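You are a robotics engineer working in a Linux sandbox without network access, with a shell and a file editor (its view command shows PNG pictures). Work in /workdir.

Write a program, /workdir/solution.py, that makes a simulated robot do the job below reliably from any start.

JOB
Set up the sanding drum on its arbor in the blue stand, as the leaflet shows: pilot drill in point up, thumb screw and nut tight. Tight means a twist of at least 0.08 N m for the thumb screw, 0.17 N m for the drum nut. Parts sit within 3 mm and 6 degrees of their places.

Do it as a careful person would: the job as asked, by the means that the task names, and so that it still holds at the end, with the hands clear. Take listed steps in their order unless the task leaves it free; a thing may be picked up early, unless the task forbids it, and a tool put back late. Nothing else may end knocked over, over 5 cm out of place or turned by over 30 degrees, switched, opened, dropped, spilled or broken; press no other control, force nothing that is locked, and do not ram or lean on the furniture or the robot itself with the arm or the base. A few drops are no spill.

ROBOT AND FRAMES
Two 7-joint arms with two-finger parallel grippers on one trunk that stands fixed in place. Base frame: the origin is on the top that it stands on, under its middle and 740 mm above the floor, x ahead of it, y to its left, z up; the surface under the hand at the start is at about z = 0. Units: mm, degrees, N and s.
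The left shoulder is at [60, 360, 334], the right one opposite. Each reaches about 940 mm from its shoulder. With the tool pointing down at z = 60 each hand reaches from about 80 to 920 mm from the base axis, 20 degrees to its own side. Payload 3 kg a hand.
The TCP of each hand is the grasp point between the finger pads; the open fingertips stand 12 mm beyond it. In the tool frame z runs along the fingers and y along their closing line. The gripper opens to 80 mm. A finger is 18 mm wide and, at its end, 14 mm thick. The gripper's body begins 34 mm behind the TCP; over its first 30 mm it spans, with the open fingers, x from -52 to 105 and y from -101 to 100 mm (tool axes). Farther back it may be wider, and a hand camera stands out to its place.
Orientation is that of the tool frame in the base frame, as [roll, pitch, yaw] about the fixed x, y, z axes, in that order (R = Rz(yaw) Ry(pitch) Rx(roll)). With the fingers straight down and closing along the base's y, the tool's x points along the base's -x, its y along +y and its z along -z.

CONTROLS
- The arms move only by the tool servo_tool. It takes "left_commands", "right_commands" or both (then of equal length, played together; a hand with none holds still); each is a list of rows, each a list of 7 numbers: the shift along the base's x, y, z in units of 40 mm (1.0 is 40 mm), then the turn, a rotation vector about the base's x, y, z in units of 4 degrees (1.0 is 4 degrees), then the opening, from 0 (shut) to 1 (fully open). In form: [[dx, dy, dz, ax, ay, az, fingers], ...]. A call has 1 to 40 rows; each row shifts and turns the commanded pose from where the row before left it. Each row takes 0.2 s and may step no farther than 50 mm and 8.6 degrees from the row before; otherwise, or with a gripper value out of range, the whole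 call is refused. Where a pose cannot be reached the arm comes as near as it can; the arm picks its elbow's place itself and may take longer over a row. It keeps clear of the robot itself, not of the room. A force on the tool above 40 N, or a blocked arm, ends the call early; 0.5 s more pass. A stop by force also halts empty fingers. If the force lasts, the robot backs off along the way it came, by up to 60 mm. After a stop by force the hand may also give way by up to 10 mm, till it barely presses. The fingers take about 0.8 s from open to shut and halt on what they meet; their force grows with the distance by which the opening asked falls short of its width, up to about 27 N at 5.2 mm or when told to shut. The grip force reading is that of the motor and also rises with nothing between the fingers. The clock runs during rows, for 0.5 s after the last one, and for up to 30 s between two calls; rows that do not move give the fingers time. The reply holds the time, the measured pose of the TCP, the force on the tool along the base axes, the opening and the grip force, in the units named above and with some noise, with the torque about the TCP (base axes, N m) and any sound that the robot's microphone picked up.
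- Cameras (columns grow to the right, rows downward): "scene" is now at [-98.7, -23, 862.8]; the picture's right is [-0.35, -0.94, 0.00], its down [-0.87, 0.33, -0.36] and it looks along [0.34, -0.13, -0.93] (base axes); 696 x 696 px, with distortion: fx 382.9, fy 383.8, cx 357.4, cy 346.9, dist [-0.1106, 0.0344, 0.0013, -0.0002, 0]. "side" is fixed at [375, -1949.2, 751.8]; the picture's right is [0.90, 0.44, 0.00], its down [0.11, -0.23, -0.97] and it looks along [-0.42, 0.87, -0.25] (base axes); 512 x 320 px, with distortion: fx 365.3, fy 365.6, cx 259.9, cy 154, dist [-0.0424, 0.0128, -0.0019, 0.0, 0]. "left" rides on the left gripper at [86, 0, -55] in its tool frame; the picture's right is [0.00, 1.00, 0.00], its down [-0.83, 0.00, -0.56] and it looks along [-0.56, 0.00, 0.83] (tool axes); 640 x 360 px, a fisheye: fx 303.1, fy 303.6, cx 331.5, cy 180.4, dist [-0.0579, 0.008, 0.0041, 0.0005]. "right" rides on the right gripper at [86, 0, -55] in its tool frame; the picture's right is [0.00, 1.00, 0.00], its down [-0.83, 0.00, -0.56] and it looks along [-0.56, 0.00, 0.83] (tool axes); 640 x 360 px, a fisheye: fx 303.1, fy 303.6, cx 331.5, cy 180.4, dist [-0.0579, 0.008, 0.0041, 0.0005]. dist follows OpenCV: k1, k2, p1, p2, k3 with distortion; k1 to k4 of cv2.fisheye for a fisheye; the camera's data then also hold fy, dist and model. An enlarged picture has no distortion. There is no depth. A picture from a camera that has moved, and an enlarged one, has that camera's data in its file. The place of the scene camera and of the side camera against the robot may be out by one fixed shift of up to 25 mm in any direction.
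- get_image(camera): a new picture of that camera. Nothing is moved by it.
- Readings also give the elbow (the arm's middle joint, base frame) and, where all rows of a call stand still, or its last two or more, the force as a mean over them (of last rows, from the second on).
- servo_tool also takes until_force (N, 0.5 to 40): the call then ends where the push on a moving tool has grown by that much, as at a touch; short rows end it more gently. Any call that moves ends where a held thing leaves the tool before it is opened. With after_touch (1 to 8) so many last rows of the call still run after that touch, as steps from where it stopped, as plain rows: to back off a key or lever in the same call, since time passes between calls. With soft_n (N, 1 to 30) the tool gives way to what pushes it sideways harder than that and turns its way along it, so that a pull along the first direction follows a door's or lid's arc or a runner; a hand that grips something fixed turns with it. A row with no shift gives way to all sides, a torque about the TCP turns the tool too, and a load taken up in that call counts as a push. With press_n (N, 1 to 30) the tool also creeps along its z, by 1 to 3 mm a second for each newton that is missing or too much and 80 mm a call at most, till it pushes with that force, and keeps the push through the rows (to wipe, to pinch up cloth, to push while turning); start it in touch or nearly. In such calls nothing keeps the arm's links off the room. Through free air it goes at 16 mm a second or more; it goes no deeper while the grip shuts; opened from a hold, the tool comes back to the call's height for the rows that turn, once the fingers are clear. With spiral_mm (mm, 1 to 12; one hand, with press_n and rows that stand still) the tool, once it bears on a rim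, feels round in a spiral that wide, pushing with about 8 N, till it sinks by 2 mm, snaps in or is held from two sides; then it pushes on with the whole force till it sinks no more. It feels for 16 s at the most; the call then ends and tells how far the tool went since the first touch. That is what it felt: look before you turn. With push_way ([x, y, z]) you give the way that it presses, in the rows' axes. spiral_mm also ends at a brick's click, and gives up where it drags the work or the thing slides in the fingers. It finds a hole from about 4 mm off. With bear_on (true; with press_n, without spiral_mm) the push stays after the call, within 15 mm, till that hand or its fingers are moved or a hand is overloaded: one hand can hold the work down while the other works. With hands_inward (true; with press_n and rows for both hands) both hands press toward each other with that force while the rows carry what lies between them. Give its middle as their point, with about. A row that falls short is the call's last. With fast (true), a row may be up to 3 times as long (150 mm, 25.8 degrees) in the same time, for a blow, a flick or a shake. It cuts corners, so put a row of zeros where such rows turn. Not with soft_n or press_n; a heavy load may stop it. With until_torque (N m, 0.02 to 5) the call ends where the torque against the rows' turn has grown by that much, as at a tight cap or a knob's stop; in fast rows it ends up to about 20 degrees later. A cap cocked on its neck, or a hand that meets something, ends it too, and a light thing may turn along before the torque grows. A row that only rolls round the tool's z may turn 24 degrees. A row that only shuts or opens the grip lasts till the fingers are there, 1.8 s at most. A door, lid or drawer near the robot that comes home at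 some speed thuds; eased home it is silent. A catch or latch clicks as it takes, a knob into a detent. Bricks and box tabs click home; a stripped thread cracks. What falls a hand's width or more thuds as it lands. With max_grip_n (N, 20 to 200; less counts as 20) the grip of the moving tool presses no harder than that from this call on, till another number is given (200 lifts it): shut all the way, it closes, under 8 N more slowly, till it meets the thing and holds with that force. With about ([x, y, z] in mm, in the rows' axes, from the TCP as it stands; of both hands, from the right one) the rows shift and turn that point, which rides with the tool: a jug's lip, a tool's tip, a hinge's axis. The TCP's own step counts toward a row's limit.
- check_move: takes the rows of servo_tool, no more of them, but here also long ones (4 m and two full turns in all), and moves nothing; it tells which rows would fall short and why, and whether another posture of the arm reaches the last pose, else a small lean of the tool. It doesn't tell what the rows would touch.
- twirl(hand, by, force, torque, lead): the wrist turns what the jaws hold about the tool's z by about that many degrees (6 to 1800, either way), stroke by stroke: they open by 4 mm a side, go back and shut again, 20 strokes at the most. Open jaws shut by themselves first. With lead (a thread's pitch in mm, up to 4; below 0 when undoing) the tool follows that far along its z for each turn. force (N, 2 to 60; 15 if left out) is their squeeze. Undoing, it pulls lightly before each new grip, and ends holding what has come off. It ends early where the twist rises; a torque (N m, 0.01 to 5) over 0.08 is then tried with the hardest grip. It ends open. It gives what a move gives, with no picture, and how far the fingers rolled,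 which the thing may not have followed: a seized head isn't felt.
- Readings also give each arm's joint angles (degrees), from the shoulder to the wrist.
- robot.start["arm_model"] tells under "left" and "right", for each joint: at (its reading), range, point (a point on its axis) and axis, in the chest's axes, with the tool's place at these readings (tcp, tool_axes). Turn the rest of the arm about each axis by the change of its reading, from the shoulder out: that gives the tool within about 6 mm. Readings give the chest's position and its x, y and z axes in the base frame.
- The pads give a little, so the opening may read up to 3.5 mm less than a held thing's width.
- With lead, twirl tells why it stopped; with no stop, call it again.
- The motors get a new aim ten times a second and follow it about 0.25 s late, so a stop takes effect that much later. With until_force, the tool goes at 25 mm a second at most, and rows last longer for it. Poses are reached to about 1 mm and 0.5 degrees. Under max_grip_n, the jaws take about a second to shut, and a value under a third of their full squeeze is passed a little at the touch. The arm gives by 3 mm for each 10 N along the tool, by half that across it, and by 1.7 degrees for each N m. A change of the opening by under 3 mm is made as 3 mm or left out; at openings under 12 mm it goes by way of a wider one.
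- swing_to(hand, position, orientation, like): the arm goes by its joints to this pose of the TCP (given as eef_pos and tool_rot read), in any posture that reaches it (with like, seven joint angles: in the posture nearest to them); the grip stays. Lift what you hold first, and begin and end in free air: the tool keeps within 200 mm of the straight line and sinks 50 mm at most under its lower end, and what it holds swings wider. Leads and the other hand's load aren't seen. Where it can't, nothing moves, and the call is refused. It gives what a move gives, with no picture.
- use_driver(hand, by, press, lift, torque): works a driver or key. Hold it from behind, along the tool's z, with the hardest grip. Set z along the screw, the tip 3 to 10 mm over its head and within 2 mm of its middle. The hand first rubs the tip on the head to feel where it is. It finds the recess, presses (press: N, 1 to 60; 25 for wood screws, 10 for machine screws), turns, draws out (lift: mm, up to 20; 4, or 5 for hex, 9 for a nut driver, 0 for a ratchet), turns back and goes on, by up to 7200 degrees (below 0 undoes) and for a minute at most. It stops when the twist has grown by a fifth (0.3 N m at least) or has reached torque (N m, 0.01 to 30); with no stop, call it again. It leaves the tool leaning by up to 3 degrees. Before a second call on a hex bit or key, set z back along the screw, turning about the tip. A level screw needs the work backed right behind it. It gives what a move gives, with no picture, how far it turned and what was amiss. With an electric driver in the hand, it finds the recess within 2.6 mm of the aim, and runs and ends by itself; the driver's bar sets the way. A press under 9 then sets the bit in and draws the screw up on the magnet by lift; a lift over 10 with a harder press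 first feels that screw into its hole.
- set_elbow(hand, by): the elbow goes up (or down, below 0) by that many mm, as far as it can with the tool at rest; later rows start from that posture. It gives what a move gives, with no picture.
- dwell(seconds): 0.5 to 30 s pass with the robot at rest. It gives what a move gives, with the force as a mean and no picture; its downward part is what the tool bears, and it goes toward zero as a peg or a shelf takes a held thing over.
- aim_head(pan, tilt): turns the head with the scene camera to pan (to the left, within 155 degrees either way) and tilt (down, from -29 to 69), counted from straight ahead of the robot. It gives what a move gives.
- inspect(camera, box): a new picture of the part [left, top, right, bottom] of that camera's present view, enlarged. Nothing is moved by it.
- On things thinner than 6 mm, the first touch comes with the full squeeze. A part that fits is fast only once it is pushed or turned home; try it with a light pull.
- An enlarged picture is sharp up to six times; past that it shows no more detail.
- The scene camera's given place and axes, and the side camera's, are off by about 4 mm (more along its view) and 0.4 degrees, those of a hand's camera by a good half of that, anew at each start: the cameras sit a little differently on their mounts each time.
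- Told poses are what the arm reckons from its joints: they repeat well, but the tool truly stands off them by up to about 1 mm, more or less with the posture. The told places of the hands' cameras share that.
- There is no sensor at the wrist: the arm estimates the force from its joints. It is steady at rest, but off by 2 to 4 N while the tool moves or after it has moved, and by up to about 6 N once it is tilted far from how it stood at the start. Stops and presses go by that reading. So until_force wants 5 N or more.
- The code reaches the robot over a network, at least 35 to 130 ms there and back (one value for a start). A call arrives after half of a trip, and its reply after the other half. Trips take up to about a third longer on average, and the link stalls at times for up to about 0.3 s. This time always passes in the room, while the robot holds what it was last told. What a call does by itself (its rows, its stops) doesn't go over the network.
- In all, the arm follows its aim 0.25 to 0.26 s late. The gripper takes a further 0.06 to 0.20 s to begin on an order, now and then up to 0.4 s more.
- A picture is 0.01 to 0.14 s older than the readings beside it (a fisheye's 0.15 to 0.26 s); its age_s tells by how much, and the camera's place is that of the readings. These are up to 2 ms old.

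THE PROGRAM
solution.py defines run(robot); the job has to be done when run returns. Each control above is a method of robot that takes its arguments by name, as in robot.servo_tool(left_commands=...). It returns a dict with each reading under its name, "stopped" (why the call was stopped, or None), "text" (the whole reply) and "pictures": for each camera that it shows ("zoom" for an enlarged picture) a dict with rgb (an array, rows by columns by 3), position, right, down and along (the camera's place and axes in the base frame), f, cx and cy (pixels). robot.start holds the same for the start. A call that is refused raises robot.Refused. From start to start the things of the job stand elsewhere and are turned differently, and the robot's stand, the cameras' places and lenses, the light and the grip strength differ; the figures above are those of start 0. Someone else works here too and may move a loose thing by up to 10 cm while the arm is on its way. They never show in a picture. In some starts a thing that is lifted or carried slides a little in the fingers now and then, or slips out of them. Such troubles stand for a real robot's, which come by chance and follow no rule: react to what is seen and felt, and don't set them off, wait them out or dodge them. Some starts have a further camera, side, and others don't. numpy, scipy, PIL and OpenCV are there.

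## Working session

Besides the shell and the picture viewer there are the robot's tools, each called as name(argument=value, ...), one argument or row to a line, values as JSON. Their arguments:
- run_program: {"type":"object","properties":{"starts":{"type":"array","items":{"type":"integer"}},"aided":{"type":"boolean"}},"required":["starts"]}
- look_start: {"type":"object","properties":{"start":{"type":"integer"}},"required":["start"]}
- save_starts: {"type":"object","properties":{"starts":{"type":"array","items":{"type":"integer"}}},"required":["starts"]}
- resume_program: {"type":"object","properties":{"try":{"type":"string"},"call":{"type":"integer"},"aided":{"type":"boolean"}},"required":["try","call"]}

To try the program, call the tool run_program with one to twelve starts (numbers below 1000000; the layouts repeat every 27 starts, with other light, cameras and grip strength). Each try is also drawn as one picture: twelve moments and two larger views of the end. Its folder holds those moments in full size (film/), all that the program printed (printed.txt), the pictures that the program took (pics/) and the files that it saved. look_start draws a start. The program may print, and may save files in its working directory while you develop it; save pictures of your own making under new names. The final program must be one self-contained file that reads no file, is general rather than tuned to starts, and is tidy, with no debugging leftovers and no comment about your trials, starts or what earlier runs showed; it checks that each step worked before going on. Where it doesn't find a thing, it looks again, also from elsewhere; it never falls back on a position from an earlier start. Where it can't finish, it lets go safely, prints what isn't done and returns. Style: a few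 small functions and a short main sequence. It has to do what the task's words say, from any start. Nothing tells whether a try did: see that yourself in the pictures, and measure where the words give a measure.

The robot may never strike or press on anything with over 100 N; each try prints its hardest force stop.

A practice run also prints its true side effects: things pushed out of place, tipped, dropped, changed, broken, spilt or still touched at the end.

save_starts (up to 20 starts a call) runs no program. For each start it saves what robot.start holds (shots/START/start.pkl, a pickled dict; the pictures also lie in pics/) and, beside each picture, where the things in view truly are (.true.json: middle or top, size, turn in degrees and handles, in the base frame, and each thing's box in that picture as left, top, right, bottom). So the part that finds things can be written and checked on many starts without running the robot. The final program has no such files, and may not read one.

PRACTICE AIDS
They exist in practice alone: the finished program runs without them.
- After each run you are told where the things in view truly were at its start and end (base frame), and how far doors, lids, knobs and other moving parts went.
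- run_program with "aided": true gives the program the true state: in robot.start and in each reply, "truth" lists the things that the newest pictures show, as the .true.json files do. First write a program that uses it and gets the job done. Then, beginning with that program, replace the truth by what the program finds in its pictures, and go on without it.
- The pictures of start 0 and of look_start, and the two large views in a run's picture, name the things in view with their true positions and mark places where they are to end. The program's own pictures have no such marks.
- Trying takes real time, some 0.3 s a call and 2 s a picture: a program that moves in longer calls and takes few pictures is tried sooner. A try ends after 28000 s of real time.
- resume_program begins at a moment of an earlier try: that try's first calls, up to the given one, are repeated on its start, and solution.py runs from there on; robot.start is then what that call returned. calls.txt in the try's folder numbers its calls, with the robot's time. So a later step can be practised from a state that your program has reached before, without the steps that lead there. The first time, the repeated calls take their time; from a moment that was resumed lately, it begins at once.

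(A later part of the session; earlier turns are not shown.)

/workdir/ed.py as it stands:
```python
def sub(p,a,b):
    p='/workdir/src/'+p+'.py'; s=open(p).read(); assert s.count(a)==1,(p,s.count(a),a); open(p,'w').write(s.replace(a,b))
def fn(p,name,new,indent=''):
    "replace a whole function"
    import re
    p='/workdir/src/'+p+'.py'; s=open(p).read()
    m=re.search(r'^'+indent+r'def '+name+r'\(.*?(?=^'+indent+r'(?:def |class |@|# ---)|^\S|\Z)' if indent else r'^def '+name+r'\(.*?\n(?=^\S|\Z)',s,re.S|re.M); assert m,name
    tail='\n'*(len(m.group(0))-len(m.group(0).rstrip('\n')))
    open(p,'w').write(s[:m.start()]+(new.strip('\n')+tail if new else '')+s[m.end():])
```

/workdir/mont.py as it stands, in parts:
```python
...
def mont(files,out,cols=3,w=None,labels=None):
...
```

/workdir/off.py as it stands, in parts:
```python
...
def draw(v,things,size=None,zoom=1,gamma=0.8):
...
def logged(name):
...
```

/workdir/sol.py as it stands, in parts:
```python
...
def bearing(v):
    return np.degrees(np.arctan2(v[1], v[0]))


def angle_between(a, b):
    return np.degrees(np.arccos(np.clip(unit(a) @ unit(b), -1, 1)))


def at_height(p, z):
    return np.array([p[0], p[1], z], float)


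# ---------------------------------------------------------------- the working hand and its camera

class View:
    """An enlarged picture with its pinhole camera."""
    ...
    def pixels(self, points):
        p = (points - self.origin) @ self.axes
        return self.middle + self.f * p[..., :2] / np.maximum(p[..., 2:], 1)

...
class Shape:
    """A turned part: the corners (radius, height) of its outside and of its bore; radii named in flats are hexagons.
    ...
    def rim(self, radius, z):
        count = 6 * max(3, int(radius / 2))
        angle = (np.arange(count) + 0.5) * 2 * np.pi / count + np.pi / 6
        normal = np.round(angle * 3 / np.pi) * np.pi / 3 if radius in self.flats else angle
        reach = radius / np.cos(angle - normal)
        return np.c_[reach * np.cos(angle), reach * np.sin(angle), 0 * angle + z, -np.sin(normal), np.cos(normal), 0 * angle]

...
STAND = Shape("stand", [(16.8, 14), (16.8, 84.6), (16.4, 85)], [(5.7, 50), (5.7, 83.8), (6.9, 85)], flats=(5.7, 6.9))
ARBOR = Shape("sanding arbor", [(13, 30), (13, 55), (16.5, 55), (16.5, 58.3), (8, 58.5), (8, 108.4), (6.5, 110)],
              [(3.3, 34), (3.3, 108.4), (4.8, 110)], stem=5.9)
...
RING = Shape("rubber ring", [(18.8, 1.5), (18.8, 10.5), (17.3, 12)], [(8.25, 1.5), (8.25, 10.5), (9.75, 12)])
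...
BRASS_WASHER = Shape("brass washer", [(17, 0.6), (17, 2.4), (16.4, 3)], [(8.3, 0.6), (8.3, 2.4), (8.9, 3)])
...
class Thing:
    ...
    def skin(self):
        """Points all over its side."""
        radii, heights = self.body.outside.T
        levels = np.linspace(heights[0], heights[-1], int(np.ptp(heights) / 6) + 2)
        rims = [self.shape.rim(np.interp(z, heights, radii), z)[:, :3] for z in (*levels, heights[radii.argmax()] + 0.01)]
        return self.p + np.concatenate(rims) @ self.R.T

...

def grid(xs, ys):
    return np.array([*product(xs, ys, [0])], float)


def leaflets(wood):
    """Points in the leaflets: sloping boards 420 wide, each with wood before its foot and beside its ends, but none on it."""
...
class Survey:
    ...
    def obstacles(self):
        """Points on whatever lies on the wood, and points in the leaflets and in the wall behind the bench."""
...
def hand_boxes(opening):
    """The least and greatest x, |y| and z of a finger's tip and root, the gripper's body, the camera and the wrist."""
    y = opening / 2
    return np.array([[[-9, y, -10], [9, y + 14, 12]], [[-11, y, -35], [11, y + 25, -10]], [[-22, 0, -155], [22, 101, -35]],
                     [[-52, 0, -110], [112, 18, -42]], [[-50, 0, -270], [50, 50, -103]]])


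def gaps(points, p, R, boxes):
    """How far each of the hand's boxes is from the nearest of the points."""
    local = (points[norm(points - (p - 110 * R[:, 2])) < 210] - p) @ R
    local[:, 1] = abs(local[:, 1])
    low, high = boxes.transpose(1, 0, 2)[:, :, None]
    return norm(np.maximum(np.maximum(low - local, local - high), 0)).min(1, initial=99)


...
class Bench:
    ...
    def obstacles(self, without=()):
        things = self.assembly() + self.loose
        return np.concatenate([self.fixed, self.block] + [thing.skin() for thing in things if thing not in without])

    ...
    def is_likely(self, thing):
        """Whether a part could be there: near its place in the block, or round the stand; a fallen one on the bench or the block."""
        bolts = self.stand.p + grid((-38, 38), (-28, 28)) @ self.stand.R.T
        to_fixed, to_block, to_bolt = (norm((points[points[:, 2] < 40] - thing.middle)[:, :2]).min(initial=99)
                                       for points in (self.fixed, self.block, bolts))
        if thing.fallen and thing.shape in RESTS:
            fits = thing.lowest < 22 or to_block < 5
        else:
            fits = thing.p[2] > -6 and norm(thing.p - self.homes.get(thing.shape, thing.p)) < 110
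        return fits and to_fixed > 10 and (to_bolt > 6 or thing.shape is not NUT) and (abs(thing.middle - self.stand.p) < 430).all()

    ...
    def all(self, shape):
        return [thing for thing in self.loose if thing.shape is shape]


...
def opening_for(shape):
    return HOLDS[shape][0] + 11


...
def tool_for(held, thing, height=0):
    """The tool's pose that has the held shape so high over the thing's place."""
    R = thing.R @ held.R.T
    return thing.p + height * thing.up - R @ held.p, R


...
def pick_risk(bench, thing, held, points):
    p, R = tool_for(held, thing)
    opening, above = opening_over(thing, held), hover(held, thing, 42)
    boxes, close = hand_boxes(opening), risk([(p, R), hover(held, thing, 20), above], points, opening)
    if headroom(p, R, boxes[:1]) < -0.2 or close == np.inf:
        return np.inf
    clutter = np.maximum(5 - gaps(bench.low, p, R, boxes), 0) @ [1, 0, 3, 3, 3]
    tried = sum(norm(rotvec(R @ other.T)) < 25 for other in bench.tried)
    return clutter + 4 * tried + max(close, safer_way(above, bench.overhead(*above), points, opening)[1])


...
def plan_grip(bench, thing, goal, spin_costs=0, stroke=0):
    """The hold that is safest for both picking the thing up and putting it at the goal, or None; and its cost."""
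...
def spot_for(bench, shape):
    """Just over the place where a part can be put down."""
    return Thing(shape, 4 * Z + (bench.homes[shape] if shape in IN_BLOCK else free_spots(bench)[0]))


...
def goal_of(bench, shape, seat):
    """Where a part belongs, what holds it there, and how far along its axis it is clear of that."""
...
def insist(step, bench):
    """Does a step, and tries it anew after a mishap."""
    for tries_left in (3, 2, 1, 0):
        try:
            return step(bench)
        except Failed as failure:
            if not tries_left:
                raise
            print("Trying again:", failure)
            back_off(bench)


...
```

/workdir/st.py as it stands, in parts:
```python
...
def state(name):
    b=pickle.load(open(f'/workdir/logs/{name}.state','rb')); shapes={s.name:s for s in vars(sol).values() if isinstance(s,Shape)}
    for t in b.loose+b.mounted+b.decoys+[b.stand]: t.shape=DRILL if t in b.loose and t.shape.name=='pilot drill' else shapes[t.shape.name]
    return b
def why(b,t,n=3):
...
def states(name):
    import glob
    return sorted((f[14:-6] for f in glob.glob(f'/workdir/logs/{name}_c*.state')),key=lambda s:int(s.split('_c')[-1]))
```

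```bash
cd /workdir && python3 summ.py i1 && grep -h " stopped" logs/i1_x606.txt logs/i1_x470.txt | cut -c1-220; grep -h FINAL logs/i1_x600.txt | cut -c1-400; tail -8 logs/i1_x600.txt | cut -c1-200; echo; cut -c1-230 logs/i1_x520.txt | tail -60
```

```text
i1_11 DONE 1433s strokes 43 spirals 1 refused 0
     830s [rubrin] put down washer
     830s c446 v84 [rubrin] no rubber ring was found
     1069s c576 v120 [brawas] stopped : the held thing left the tool; the commanded pose is now the measured one
i1_x392 DONE 1184s strokes 40 spirals 1 refused 0
i1_x395 DONE 1579s strokes 43 spirals 3 refused 0
     154s [clr] put down washer
     623s c308 v54 [widwas] the wide washer is not between the fingers
     786s c390 v77 [rubrin] something is in the fingers' way at the rubber ring
     1022s c510 v108 [rubrin] something is in the fingers' way at the rubber ring
     1276s c644 v142 [brawas] the arm does not reach its aim
i1_x470 DONE 1233s strokes 42 spirals 1 refused 0
     830s c449 v81 [sansle] the sanding sleeve has moved
i1_x520 NOT DONE 543s strokes 0 spirals 0 refused 0
     133s c58 v22 [clr] something is in the fingers' way at the brass washer
     248s c101 v39 [clr] something is in the fingers' way at the brass washer
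     359s c146 v56 [clr] something is in the fingers' way at the brass washer
     476s [clr] put down nut
     537s c218 v78 [clr] Stopped: something is in the fingers' way at the brass washer. Not done: sanding arbor, pi
i1_x600 DONE 1436s strokes 44 spirals 2 refused 0
     137s c63 v26 [sanarb] row 7 : the held thing left the tool; the commanded pose is now the measured one
     661s c341 v70 [widwas] stopped : the held thing left the tool; the commanded pose is now the measured one
     860s c449 v101 [rubrin] the rubber ring has moved
     1170s c616 v143 [brawas] the brass washer is not between the fingers
i1_x606 DONE 1185s strokes 43 spirals 0 refused 0
     143s [clr] put down washer
125s c61 v22 stopped stopped in row 2 (right hand): the force on the tool passed its limit at 40 [ 284.2 -106.2   12.4] F [ 0.9 -0.2  0.2] M [-0.01  0.09 -0.05]
139s c70 v24 stopped stopped in row 8 (right hand): the force on the tool changed by as much as  [ 420.3 -427.4   12.1] F [0.3 0.  0.6] M [0.05 0.09 0.19]
205s c102 v32 stopped stopped in row 13 (right hand): the force on the tool changed by as much as [ 353.9 -136.6  156.8] F [ 0.3  0.4 -1.2] M [-0.02 -0.01  0.18]
270s c140 v41 stopped stopped in row 31 (right hand): the force on the tool changed by as much as [ 353.7 -135.7  180.9] F [0.9 0.2 1.6] M [0.16 0.04 0.14]
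595s c319 v54 stopped stopped in row 1 (right hand): the force on the tool passed its limit at 40 [388.5 146.4  11.5] F [0.1 1.  0.4] M [-0.21 -0.09  0.  ]
913s c518 v94 stopped stopped in row 7 (right hand): the force on the tool changed by as much as  [ 420.5 -428.    11.9] F [ 1.  -1.  -0.5] M [0.13 0.31 0.03]
996s c577 v105 stopped stopped in row 4 (right hand): the force on the tool changed by as much as  [ 353.7 -135.5  176.2] F [ 0.6 -1.1  0.3] M [0.12 0.25 0.04]
226s c110 v36 stopped stopped in row 32 (right hand): the force on the tool changed by as much as [ 355.2 -135.   180.2] F [ 0.5 -0.3  0.6] M [0.15 0.09 0.11]
715s c386 v68 stopped stopped in row 4 (right hand): the force on the tool changed by as much as  [ 356.7 -133.5  178.9] F [ 1.  -0.1  0.8] M [-0.05  0.11  0.06]
723s c387 v68 stopped stopped in row 4 (right hand): it sank and bears again, or is held from two [ 353.4 -133.1  162.6] F [ 1.8 -0.7  2.3] M [ 0.1  -0.06  0.08]
1044s c577 v115 stopped stopped in row 5 (right hand): the force on the tool changed by as much as  [ 355.3 -135.1  177.2] F [-0.2 -0.4  0.2] M [0.06 0.09 0.17]
1166s c615 v115 stopped stopped in row 1 (right hand): the force on the tool passed its limit at 40 [ 356.2 -135.3  174.1] F [-0.8 -1.3  4.4] M [-0.28  0.21  0.08]
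1436s c738 v158 FINAL [arbor[305.0, -85.0, 110.0] drill[305.0, -85.0, 144.0] washer[305.0, -85.0, 115.0] ring[305.0, -85.0, 147.0] ring[305.0, -85.0, 135.0] ring[305.0, -85.0, 123.0] sleeve[305.0, -85.0, 135.0] washer[305.0, -84.0, 154.0] screw[304.0, -101.0, 97.0] nut[305.0, -85.0, 161.0]]
1414s c723 v156 last look <screw [302.8 -88.2  95.9] t90.0 m0.53 y-92 err[-0.6  0.8 -1.1] T(t90 y-6)> 530.14 [-1.77  0.05 -1.09]
1422s c728 v156 short -0.11 F [-0.1 -8.7 -0.8] M [-0.14 -0.03  0.17]
1423s c729 v156 gripped 17.00 [-0.35  0.   26.6 ]
1423s c730 v157 in hand <screw [303.3 -88.2  95.9] t90.0 m0.53 y-92 err[-0.1  0.8 -1.1] T(t90 y-6)> change 0.60 [ 0.23 -0.47 -0.1 ] 1.12 0.45 0.45 w 17.00 TRUE[ 0.7  0.2 13.8]
1432s c737 v158 centred <screw [304.3 -88.6  97. ] t90.0 m0.59 y-92 err[-0.   0.4  0. ] T(t90 y-2)> [ 0.   -0.22  0.37]
1432s c737 v158 PRINT The sanding drum is set up.
1436s c738 v158 FINAL [arbor[305.0, -85.0, 110.0] drill[305.0, -85.0, 144.0] washer[305.0, -85.0, 115.0] ring[305.0, -85.0, 147.0] ring[305.0, -85.0, 135.0] ring[305.0, -85.0, 123.0] sleeve[305.0, -85
1436s c738 v158 END real 2190 cpu 276

270s c123 v51 found <washer [323.4 -47.5  14.6] t15.1 m0.85 err[1.  0.4 2. ] T(t15 y11)>
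270s c123 v51 found <nut [314.2   9.5   2.5] t5.8 m0.77 err[0.6 1.2 2. ] T(t0 y-39)>
270s c123 v51 found <sleeve [417.9 -27.6   2.7] t0.5 m0.71 err[0.9 1.2 2.7] T(t0 y-59)>
270s c123 v51 found <arbor [158.4 -62.8   1.7] t0.5 m0.71 err[0.8 1.  1.7] T(t0 y82)>
270s c123 v51 found <ring [ 328.9 -225.6    1.3] t2.3 m0.71 err[1.1 1.3 1.3] T(t0 y-75)>
270s c123 v51 found <ring [ 207.1 -191.5    1.2] t2.0 m0.70 err[0.2 1.3 1.2] T(t0 y-91)>
270s c123 v51 found <ring [ 403.6 -252.5    1.3] t2.8 m0.67 err[0.4 1.2 1.3] T(t0 y-126)>
311s c129 v53 rod 0.30 0.09
311s c129 v53 found <drill [255. 111.   4.] t0.3 m0.71 err[0.2 1.  0. ] T(t0 y90)>
311s c129 v53 plan wide washer 0.05 0.00
311s c129 v53 plan brass washer inf None
311s c129 v53 plan brass washer 28.51 40.00
337s c135 v55 examined <washer [322.5 -48.5  13.4] t14.7 m0.72 err[ 0.2 -0.5  0.9] T(t15 y11)>
337s c135 v55 plan brass washer 28.41 40.00
351s c140 v56 last look <washer [322.6 -48.3  13.4] t14.7 m0.61 err[ 0.2 -0.3  0.9] T(t15 y11)> 0.84 [0.08 0.18 0.02]
358s c145 v56 stopped stopped in row 4 (right hand): the force on the tool changed by as much as  [316.9 -46.4  35.1] F [-0.4 -1.1  0.9] M [ 0.06 -0.06  0.1 ]
358s c145 v56 short 7.07 F [-0.4 -1.1  0.9] M [ 0.06 -0.06  0.1 ]
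359s c146 v56 stopped stopped in row 5 (right hand): the force on the tool changed by as much as  [317.8 -45.9  34.1] F [2.1 1.7 1.3] M [ 0.03  0.12 -0.07]
359s c146 v56 short 5.89 F [2.1 1.7 1.3] M [ 0.03  0.12 -0.07]
359s c146 v56 PRINT Trying again: something is in the fingers' way at the brass washer
364s c148 v56 STEP clear_the_stand
382s c168 v68 leaflet [489. -79.] 2 0.91
382s c168 v68 found <washer [341.4 198.    3.1] t1.6 m0.95 err[0.4 1.  2.6] T(t0 y102)>
382s c168 v68 found <screw [255.   61.2  22. ] t0.2 m0.87 err[-0.   1.2  0. ] T(t0 y90)>
382s c168 v68 found <nut [313.8  10.9   1.3] t9.1 m0.78 err[0.3 2.2 0.8] T(t0 y-39)>
382s c168 v68 found <sleeve [418.  -27.    1.5] t0.7 m0.76 err[0.9 1.8 1.5] T(t0 y-59)>
382s c168 v68 found <ring [ 328.9 -225.8    1.7] t2.1 m0.73 err[1.  1.  1.7] T(t0 y-75)>
382s c168 v68 found <washer [323.2 -47.3  13.9] t14.9 m0.72 err[0.9 0.6 1.3] T(t15 y11)>
382s c168 v68 found <arbor [157.9 -62.5   0.9] t0.3 m0.70 err[0.1 1.2 0.9] T(t0 y82)>
382s c168 v68 found <ring [ 403.6 -252.6    1.6] t2.7 m0.69 err[0.4 1.2 1.6] T(t0 y-126)>
382s c168 v68 found <ring [ 207.1 -191.9    1.8] t1.3 m0.69 err[0.2 0.9 1.8] T(t0 y-91)>
422s c174 v70 rod 0.30 0.09
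422s c174 v70 found <drill [255.2 111.1   4. ] t0.4 m0.72 err[0.4 0.8 0. ] T(t0 y90)>
422s c174 v70 plan wide washer 0.06 0.00
422s c174 v70 plan drum nut 24.60 40.00
422s c174 v70 plan drum nut 5.68 0.00
440s c178 v72 examined <nut [314.6   8.4  -0.2] t1.6 m0.50 err[ 0.6  0.3 -0.7] T(t0 y-39)>
440s c178 v72 plan drum nut 5.52 0.00
446s c181 v73 last look <nut [314.6   8.3   0. ] t0.0 m0.34 err[ 0.6  0.3 -0.5] T(t0 y-39)> 0.71 [-0.13  0.18  0.  ]
453s c186 v73 short -0.10 F [0.1 0.2 0.6] M [-0.05  0.13  0.04]
455s c187 v73 gripped 23.50 [ 0.04  0.   14.8 ]
455s c188 v74 in hand <nut [314.5   8.2   0. ] t0.0 m0.34 err[ 0.5  1.2 -0.5] T(t0 y-33)> change 0.48 [0.48 0.23 0.02] 0.94 0.42 0.42 w 23.50 TRUE[0.9 1.  8.8]
465s c193 v75 in hand <nut [ 384.  -392.    48.8] t0.1 m0.34 err[ 1.  -0.   0.3] T(t0 y-120)> change 0.54 [ 0.02 -0.43  0.  ] 0.24 0.43 0.44 w 23.40 TRUE[0.9 0.5 9.6]
472s c198 v75 stopped stopped in row 7 (right hand): the force on the tool changed by as much as  [ 384.3 -392.    14.5] F [ 0.8 -1.5  2. ] M [0.15 0.07 0.01]
472s c198 v75 slid 2.70 F [ 0.8 -1.5  2. ] M [0.15 0.07 0.01]
476s c200 v75 put down <nut [ 384. -392.    4.] t0.0 m0.00 err[1.  0.  3.5] T(t0 y-120)>
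476s c200 v75 plan sanding sleeve 2.86 10.00
476s c200 v75 plan rubber ring 4.38 10.00
476s c200 v75 plan brass washer inf None
476s c200 v75 plan brass washer 32.68 40.00
510s c208 v77 examined <washer [322.6 -48.4  13.1] t14.9 m0.73 err[ 0.2 -0.4  0.5] T(t15 y11)>
510s c208 v77 plan brass washer 32.50 40.00
527s c213 v78 last look <washer [322.4 -48.2  13. ] t14.9 m0.60 err[ 0.  -0.1  0.5] T(t15 y11)> 0.82 [-0.13  0.23 -0.04]
530s c215 v78 stopped stopped in row 4 (right hand): the force on the tool changed by as much as  [317.7 -46.1  34.2] F [-1.1 -0.4  2.7] M [ 0.11 -0.07  0.31]
530s c215 v78 short 6.34 F [-1.1 -0.4  2.7] M [ 0.11 -0.07  0.31]
532s c216 v78 stopped stopped in row 4 (right hand): the force on the tool changed by as much as  [317.2 -46.1  34.6] F [0.  0.8 2. ] M [-0.09  0.17  0.14]
532s c216 v78 short 6.87 F [0.  0.8 2. ] M [-0.09  0.17  0.14]
537s c218 v78 PRINT Stopped: something is in the fingers' way at the brass washer. Not done: sanding arbor, pilot drill, thumb screw, wide washer, rubber ring, rubber ring, rubber ring, sanding sleeve, brass washer, drum nut
543s c221 v78 FINAL [arbor[158.0, -64.0, 55.0] drill[255.0, 110.0, 59.0] washer[341.0, 197.0, 2.0] ring[403.0, -254.0, 6.0] ring[328.0, -227.0, 6.0] ring[207.0, -193.0, 6.0] sleeve[417.0, -29.0, 18.0] washer[322.0, -48.0, 14.0] sc
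543s c221 v78 END real 1026 cpu 354
```

View /workdir/runs/055_start20/film.png

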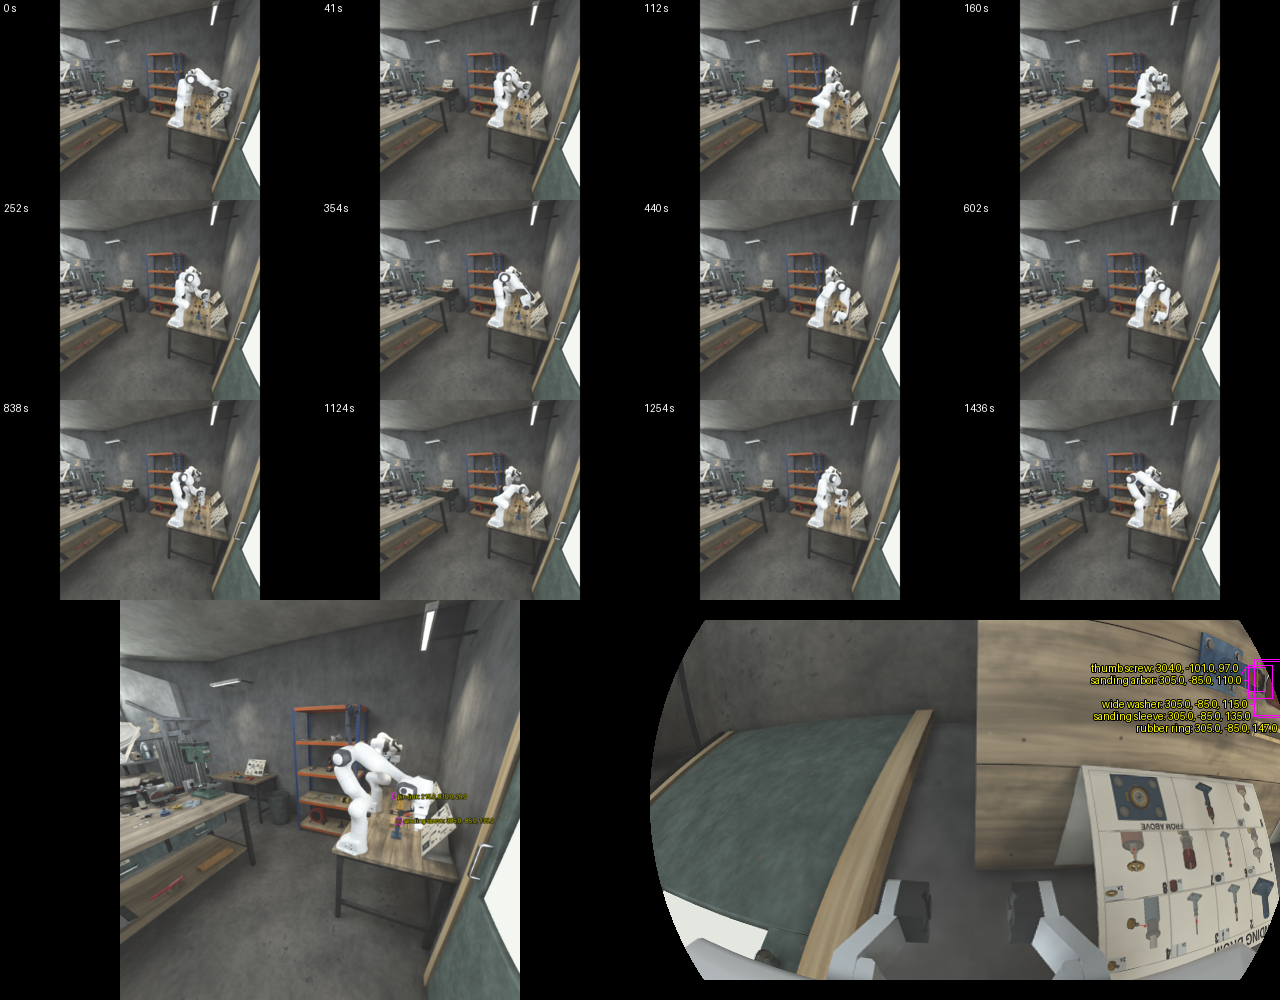

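```bash
cd /workdir && cat vw.py; grep -n "examined\|last look\|short\|plan brass" logs/i1_x520.txt | cut -c1-170 | head -24; python3 vw.py i1_x520 3 500 20-22 54-56
```

```text
# python3 vw.py LOG cols width n n n... : views with the things logged at them
from off import *
V,T=logged(sys.argv[1]); ims=[]; ns=[]
for a in sys.argv[4:]:
    ns+=range(int(a.split('-')[0]),int(a.split('-')[-1])+1)
for n in ns:
    th=[t for k,m,ts in T for t in ts if m==n or (m==n+1 and k in('examined','confirm'))]
    ims.append(draw(V[n],th))
mont(ims,'v/a.png',int(sys.argv[2]),int(sys.argv[3]),labels=[str(n) for n in ns])
20:82s c43 v19 plan brass washer inf None
21:82s c43 v19 plan brass washer 20.93 40.00
22:110s c47 v21 examined <washer [322.6 -48.6  13.1] t14.7 m0.63 err[ 0.2 -0.5  0.5] T(t15 y11)>
23:110s c47 v21 plan brass washer 20.61 40.00
24:126s c52 v22 last look <washer [322.1 -48.1  12.9] t14.7 m0.55 err[-0.3 -0.1  0.4] T(t15 y11)> 0.87 [-0.49  0.49 -0.13]
26:132s c57 v22 short 8.22 F [0.5 1.9 3. ] M [0.11 0.06 0.17]
28:133s c58 v22 short 8.13 F [1.9 2.4 3. ] M [0.09 0.17 0.11]
46:192s c84 v36 plan brass washer inf None
47:192s c84 v36 plan brass washer 25.18 40.00
48:226s c90 v38 examined <washer [322.7 -48.3  13.1] t15.0 m0.70 err[ 0.3 -0.3  0.6] T(t15 y11)>
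49:226s c90 v38 plan brass washer 24.36 40.00
50:240s c95 v39 last look <washer [322.5 -48.2  13.1] t15.0 m0.58 err[ 0.1 -0.1  0.5] T(t15 y11)> 0.82 [-0.24  0.15 -0.07]
52:246s c100 v39 short 8.52 F [1.1 0.3 1. ] M [-0.04  0.23 -0.06]
54:248s c101 v39 short 8.35 F [1.9 1.  2.4] M [ 0.01  0.26 -0.14]
70:311s c129 v53 plan brass washer inf None
71:311s c129 v53 plan brass washer 28.51 40.00
72:337s c135 v55 examined <washer [322.5 -48.5  13.4] t14.7 m0.72 err[ 0.2 -0.5  0.9] T(t15 y11)>
73:337s c135 v55 plan brass washer 28.41 40.00
74:351s c140 v56 last look <washer [322.6 -48.3  13.4] t14.7 m0.61 err[ 0.2 -0.3  0.9] T(t15 y11)> 0.84 [0.08 0.18 0.02]
76:358s c145 v56 short 7.07 F [-0.4 -1.1  0.9] M [ 0.06 -0.06  0.1 ]
78:359s c146 v56 short 5.89 F [2.1 1.7 1.3] M [ 0.03  0.12 -0.07]
96:440s c178 v72 examined <nut [314.6   8.4  -0.2] t1.6 m0.50 err[ 0.6  0.3 -0.7] T(t0 y-39)>
98:446s c181 v73 last look <nut [314.6   8.3   0. ] t0.0 m0.34 err[ 0.6  0.3 -0.5] T(t0 y-39)> 0.71 [-0.13  0.18  0.  ]
99:453s c186 v73 short -0.10 F [0.1 0.2 0.6] M [-0.05  0.13  0.04]
```

View /workdir/v/a.png

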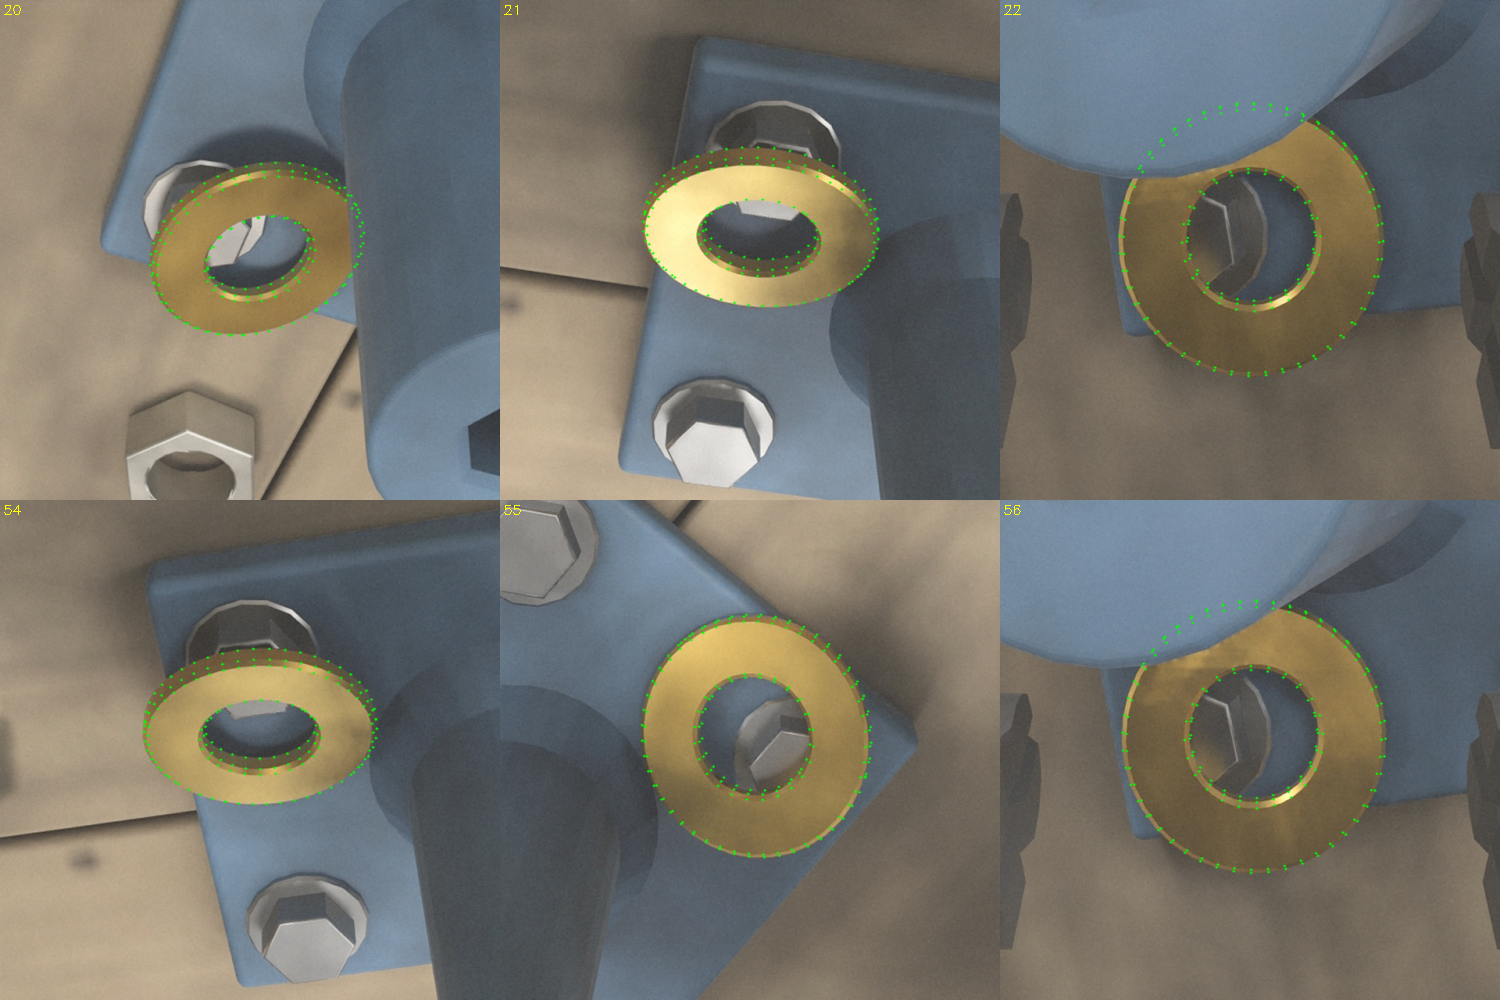

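```bash
cd /workdir && grep -B3 -A4 "passed its limit" logs/i1_x606.txt logs/i1_x470.txt -h | cut -c1-200; echo; grep -B7 "Trying again" logs/i1_x395.txt | cut -c1-210; cat > a.py <<'E'
from st import *
V,T=logged('i1_x520'); b=state(states('i1_x520')[-1]); print(b.stand.p,bearing(b.stand.R[:,0])); ims=[]
for n in (20,21,54,55,13,17):
    v=V[n]; im=draw(v,[]); P=[]
    for z in (0,8): P+=[[x,y,z] for x in np.arange(-50,51,2) for y in (-40,40)]+[[x,y,z] for y in np.arange(-40,41,2) for x in (-50,50)]
    a=np.radians(np.arange(0,360,15)); c=np.c_[np.cos(a),np.sin(a),0*a]
    for x,y in product((-38,38),(-28,28)): P+=list([x,y,9]+8*c)+list([x,y,14]+5.5*c)
    P+=list(23*c+8*Z)+list(17*c+14*Z)
    for u in v.pixels(b.stand.p+np.array(P)@b.stand.R.T): cv2.circle(im,(int(u[0]),int(u[1])),1,(0,255,0),-1)
    ims.append(im)
mont(ims,'v/a.png',3,500)
E
python3 a.py
```

```text
105s c49 v21 plan brass washer 2.89 0.00
116s c54 v22 last look <washer [ 283.6 -105.9    0. ] t0.0 m0.66 err[-1.4 -0.9 -0.5] T(t0 y-117)> 0.79 [-0.41  0.32  0.  ]
123s c59 v22 short -0.42 F [ 0.  -0.6  3.6] M [-0.16  0.13  0.04]
125s c61 v22 stopped stopped in row 2 (right hand): the force on the tool passed its limit at 40 [ 284.2 -106.2   12.4] F [ 0.9 -0.2  0.2] M [-0.01  0.09 -0.05]
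125s c61 v22 gripped 32.50 [ 0.33  0.   12.4 ]
125s c62 v23 in hand <washer [ 283.9 -106.3   -0. ] t0.0 m0.66 err[-1.1 -0.3 -0.5] T(t0 y-116)> change 0.73 [ 0.08 -0.43  0.43] 0.12 0.61 0.61 w 32.50 TRUE[-0.8 -0.1 10.4]
134s c67 v24 in hand <washer [ 419.7 -427.9   48.8] t0.2 m0.66 err[-1.3  0.1 -0.7] T(t0 y-116)> change 0.76 [-0.38 -0.07 -0.48] 0.09 0.61 0.61 w 32.50 TRUE[-0.9 -0.5 10.2]
139s c70 v24 stopped stopped in row 8 (right hand): the force on the tool changed by as much as  [ 420.3 -427.4   12.1] F [0.3 0.  0.6] M [0.05 0.09 0.19]
--
582s c312 v53 plan wide washer 0.29 0.00
590s c315 v54 last look <washer [388.9 147.1   0. ] t0.0 m0.72 err[-0.1 -0.9 -0.5] T(t0 y98)> 1.21 [0.65 0.14 0.  ]
593s c317 v54 short -1.00 F [-0.1  0.3  4.4] M [-0.07  0.    0.  ]
595s c319 v54 stopped stopped in row 1 (right hand): the force on the tool passed its limit at 40 [388.5 146.4  11.5] F [0.1 1.  0.4] M [-0.21 -0.09  0.  ]
595s c319 v54 gripped 45.20 [ 0.27  0.   11.5 ]
595s c320 v55 in hand <washer [388.7 146.5   0. ] t0.0 m0.72 err[-0.3 -0.5 -0.5] T(t0 y98)> change 0.76 [0.09 0.52 0.32] 0.17 0.60 0.62 w 45.20 TRUE[ 0.7 -0.4  9.5]
597s c321 v55 place risks 0.00 130 29
608s c325 v56 in hand <washer [ 398.8 -161.6  211.1] t0.4 m0.58 err[-1.2 -0.6 -0.4] T(t0 y-132)> change 1.06 [ 0.42 -0.56  0.48] 0.17 0.58 0.58 w 45.20 TRUE[-0.   0.5 10.1]
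--
1146s c609 v115 stroke 7 50 -60 twist 0.12 False [-0.2   0.07  3.1 ]
1157s c612 v115 width True 23.50
1160s c613 v115 stroke 8 60 -90 twist 0.02 False [-0.16  0.31  2.3 ]
1166s c615 v115 stopped stopped in row 1 (right hand): the force on the tool passed its limit at 40 [ 356.2 -135.3  174.1] F [-0.8 -1.3  4.4] M [-0.28  0.21  0.08]
1172s c616 v115 width True 23.50
1173s c617 v115 stroke 9 90 -80 twist -0.01 False [-0.37  0.45  2.4 ]
1183s c620 v115 width True 26.50
1185s c621 v115 stroke 10 40 -70 twist 0.08 True [-0.37  0.24  1.3 ]

596s c294 v51 confirm <screw [ 254.3 -188.3   96.1] t90.3 m0.65 y-89 err[-0.5 -0.3 -1. ] T(t90 y-179)> [-0.95 -0.07  0.64]
596s c294 v51 STEP mount wide washer 58.50
603s c298 v53 examined <washer [301.   96.2   6.4] t17.1 m0.72 err[-0.4  0.3 -0.2] T(t16 y82)>
603s c298 v53 plan wide washer 6.52 25.00
612s c301 v54 last look <washer [300.   96.6   6. ] t17.1 m0.64 err[-1.5  0.7 -0.5] T(t16 y82)> 0.89 [-1.02  0.42 -0.34]
620s c306 v54 short 0.73 F [-0.6 -2.1  0.6] M [ 0.24 -0.11 -0.01]
623s c308 v54 gripped 0.00 [-7.7  0.  14.7]
623s c308 v54 PRINT Trying again: the wide washer is not between the fingers
--
762s c379 v76 examined <ring [ 286.8 -265.8   -0.2] t0.8 m0.74 err[-0.3  0.1 -0.2] T(t0 y-37)>
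762s c379 v76 plan rubber ring 12.88 30.00
777s c384 v77 last look <ring [ 286.1 -266.5    0. ] t0.0 m0.37 err[-0.9 -0.5  0. ] T(t0 y-37)> 0.50 [-0.7  -0.68  0.  ]
784s c389 v77 stopped stopped in row 6 (right hand): the force on the tool changed by as much as  [ 289.4 -266.5   22.5] F [ 1.  -1.7  1.7] M [0.22 0.05 0.19]
784s c389 v77 short 5.65 F [ 1.  -1.7  1.7] M [0.22 0.05 0.19]
786s c390 v77 stopped stopped in row 4 (right hand): the force on the tool changed by as much as  [ 289.5 -266.5   22.4] F [-0.5 -1.4  0.7] M [ 0.03 -0.2   0.1 ]
786s c390 v77 short 5.61 F [-0.5 -1.4  0.7] M [ 0.03 -0.2   0.1 ]
786s c390 v77 PRINT Trying again: something is in the fingers' way at the rubber ring
--
998s c499 v107 examined <ring [ 286.8 -266.1   -0.5] t0.6 m0.74 err[-0.3 -0.1 -0.5] T(t0 y-37)>
998s c499 v107 plan rubber ring 12.88 30.00
1014s c504 v108 last look <ring [ 286.1 -266.4    0. ] t0.0 m0.37 err[-0.9 -0.4  0. ] T(t0 y-37)> 0.51 [-0.69 -0.31  0.  ]
1021s c509 v108 stopped stopped in row 6 (right hand): the force on the tool changed by as much as  [ 289.4 -266.7   22.1] F [-0.6 -2.   1.1] M [0.29 0.01 0.08]
1021s c509 v108 short 5.29 F [-0.6 -2.   1.1] M [0.29 0.01 0.08]
1022s c510 v108 stopped stopped in row 4 (right hand): the force on the tool changed by as much as  [ 289.  -266.9   22.4] F [-1.  -2.   0.8] M [ 0.31 -0.13  0.05]
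1022s c510 v108 short 5.52 F [-1.  -2.   0.8] M [ 0.31 -0.13  0.05]
1022s c510 v108 PRINT Trying again: something is in the fingers' way at the rubber ring
--
1251s c625 v139 stopped stopped in row 8 (right hand): the force on the tool changed by as much as  [227.6 147.   15. ] F [-0.4 -1.4  2. ] M [ 0.12 -0.14  0.1 ]
1251s c625 v139 short 0.24 F [-0.4 -1.4  2. ] M [ 0.12 -0.14  0.1 ]
1253s c627 v139 gripped 32.30 [-7.23  0.   14.29]
1253s c628 v140 in hand <washer [228.1 148.9   0. ] t0.0 m0.74 err[ 0.1  0.9 -0.5] T(t0 y-155)> change 1.04 [0.01 0.06 1.02] 0.89 0.78 0.78 w 32.30 TRUE[-5.7 -0.1 12.7]
1255s c629 v140 place risks 1.22 330 10
1261s c633 v141 in hand <washer [ 276.2 -166.2  210.2] t0.5 m0.74 err[ 0.2 -0.2 -0.3] T(t0 y175)> change 0.63 [-0.04  0.45  0.31] 0.27 0.82 0.82 w 32.30 TRUE[-6.6  0.3 12.6]
1261s c634 v142 holder <spindle [ 254.9 -184.8   55. ] t0.0 m0.38 err[-0.1  0.2  0. ] T(t0 y-90)> [ 0.92 -0.18  0.  ]
1276s c644 v142 PRINT Trying again: the arm does not reach its aim
[305.07 -84.87   0.  ] -91.09705550585119
```

View /workdir/v/a.png

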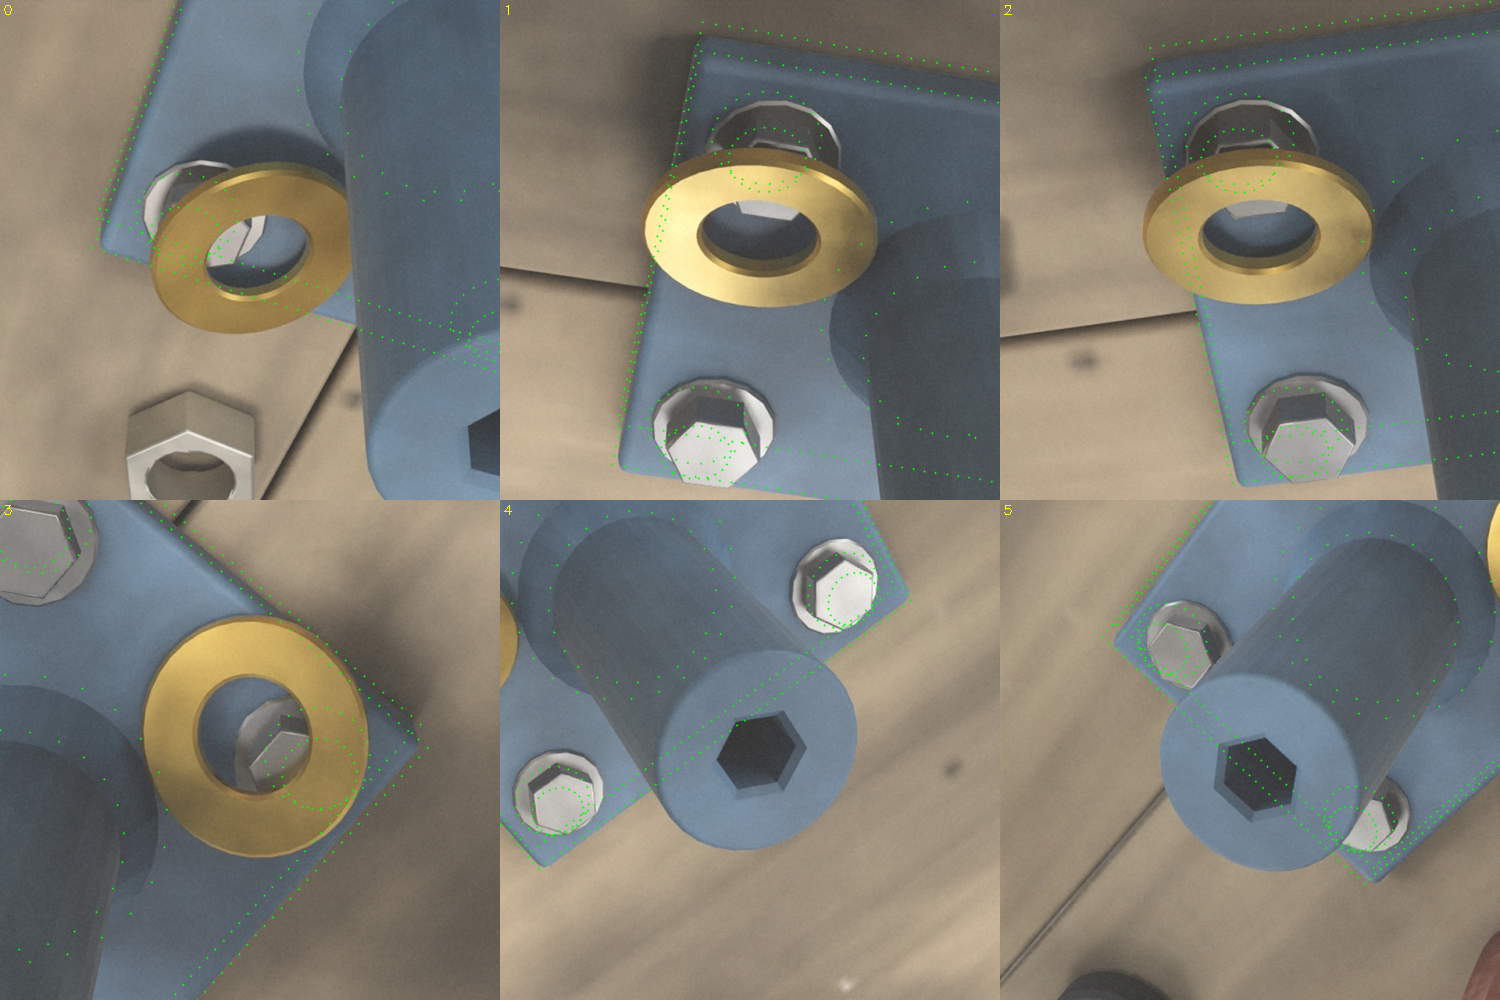

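```bash
cd /workdir && cat > /tmp/e.py <<'E'
import sys; sys.path.insert(0,'/workdir')
from ed import *
sub('c_survey','''def grid(xs, ys):
    return np.array([*product(xs, ys, [0])], float)


''','')
sub('a_base','''    return np.array([p[0], p[1], z], float)
''','''    return np.array([p[0], p[1], z], float)


def grid(xs, ys, z=0):
    return np.array([*product(xs, ys, [z])], float)
''')
sub('b_shapes','''ARBOR = Shape("sanding arbor"''','''BOLTS = grid((-37, 37), (-27, 27), 13)
STAND_FOOT = np.concatenate([grid(np.linspace(-50, 50, 17), np.linspace(-40, 40, 13), 6.5), STAND.rim(21, 10)[::2, :3],
                             *(bolt + STAND.rim(7, 0)[::2, :3] for bolt in BOLTS)])
ARBOR = Shape("sanding arbor"''')
sub('b_shapes','''        return self.p + np.concatenate(rims) @ self.R.T''','''        return self.p + np.concatenate(rims + [STAND_FOOT] * (self.shape is STAND)) @ self.R.T''')
sub('d_bench','''        bolts = self.stand.p + grid((-38, 38), (-28, 28)) @ self.stand.R.T
''','')
sub('d_bench','(self.fixed, self.block, bolts))','(self.fixed, self.block, self.stand.p + BOLTS @ self.stand.R.T))')
sub('e_handling','clutter + 4 * tried','clutter + 6 * tried')
sub('f_steps','for tries_left in (3, 2, 1, 0):','for tries_left in range(7, -1, -1):')
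E
python3 /tmp/e.py; cat > a.py <<'E'
from st import *
b=state(states('i1_x520')[-1]); b.tried=[]
def show(b,t,g):
    h,c=plan_grip(b,t,g)
    if h is None: print('  none'); why(b,t); return
    p,R=tool_for(h,t); print('  cost %.1f lean %.0f closing %.0f'%(c,angle_between(h.R[:,2],-Z),bearing(R[:,1])),p,gaps(b.obstacles([t]),p,R,hand_boxes(opening_for(t.shape)))); b.tried.append(R)
t=b.all(BRASS_WASHER)[0]; print(t.p,t.tilt,[x.shape.name for x in b.loose])
for k in range(3): show(b,t,spot_for(b,t.shape))
for s in states('i1_x395'):
    b=state(s)
    if len(b.mounted)==6:
        t=b.all(RING)[0]; b.tried=[]; print(t.p); show(b,t,goal_of(b,RING,85.5)[0])
E
python3 a.py
```

```text
[322.54 -48.51  13.43] 14.73122227582168 ['wide washer', 'thumb screw', 'brass washer', 'drum nut', 'sanding sleeve', 'sanding arbor', 'rubber ring', 'rubber ring', 'rubber ring', 'pilot drill']
  none
brass washer [322.54 -48.51  13.43] 14.7 n>0 1
    0.8 45 35 [ 10.  21.  11.   9.  54.  35. 113.] [ 49.  29.   0. 128.   3.  69.  19.] 8.2 inf
    -0.2 45 30 [  9.  18.  14.   8.  53.  37. 117.] [ 48.  28.   0. 129.   6.  68.  20.] 8.8 inf
    -0.5 40 80 [ 8. 23. 12. 12. 20. 21. 83.] [ 60.  29.   0. 130. -23.  71.   2.] 4.6 inf
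  none
brass washer [322.54 -48.51  13.43] 14.7 n>0 1
    0.8 45 35 [ 10.  21.  11.   9.  54.  35. 113.] [ 49.  29.   0. 128.   3.  69.  19.] 8.2 inf
    -0.2 45 30 [  9.  18.  14.   8.  53.  37. 117.] [ 48.  28.   0. 129.   6.  68.  20.] 8.8 inf
    -0.5 40 80 [ 8. 23. 12. 12. 20. 21. 83.] [ 60.  29.   0. 130. -23.  71.   2.] 4.6 inf
  none
brass washer [322.54 -48.51  13.43] 14.7 n>0 1
    0.8 45 35 [ 10.  21.  11.   9.  54.  35. 113.] [ 49.  29.   0. 128.   3.  69.  19.] 8.2 inf
    -0.2 45 30 [  9.  18.  14.   8.  53.  37. 117.] [ 48.  28.   0. 129.   6.  68.  20.] 8.8 inf
    -0.5 40 80 [ 8. 23. 12. 12. 20. 21. 83.] [ 60.  29.   0. 130. -23.  71.   2.] 4.6 infTraceback (most recent call last):
  File "/workdir/a.py", line 10, in <module>
    b=state(s)
  File "/workdir/st.py", line 7, in state
    for t in b.loose+b.mounted+b.decoys+[b.stand]: t.shape=DRILL if t in b.loose and t.shape.name=='pilot drill' else shapes[t.shape.name]
                                                                                                                             ^^^^^^^
AttributeError: 'NoneType' object has no attribute 'shape'
```

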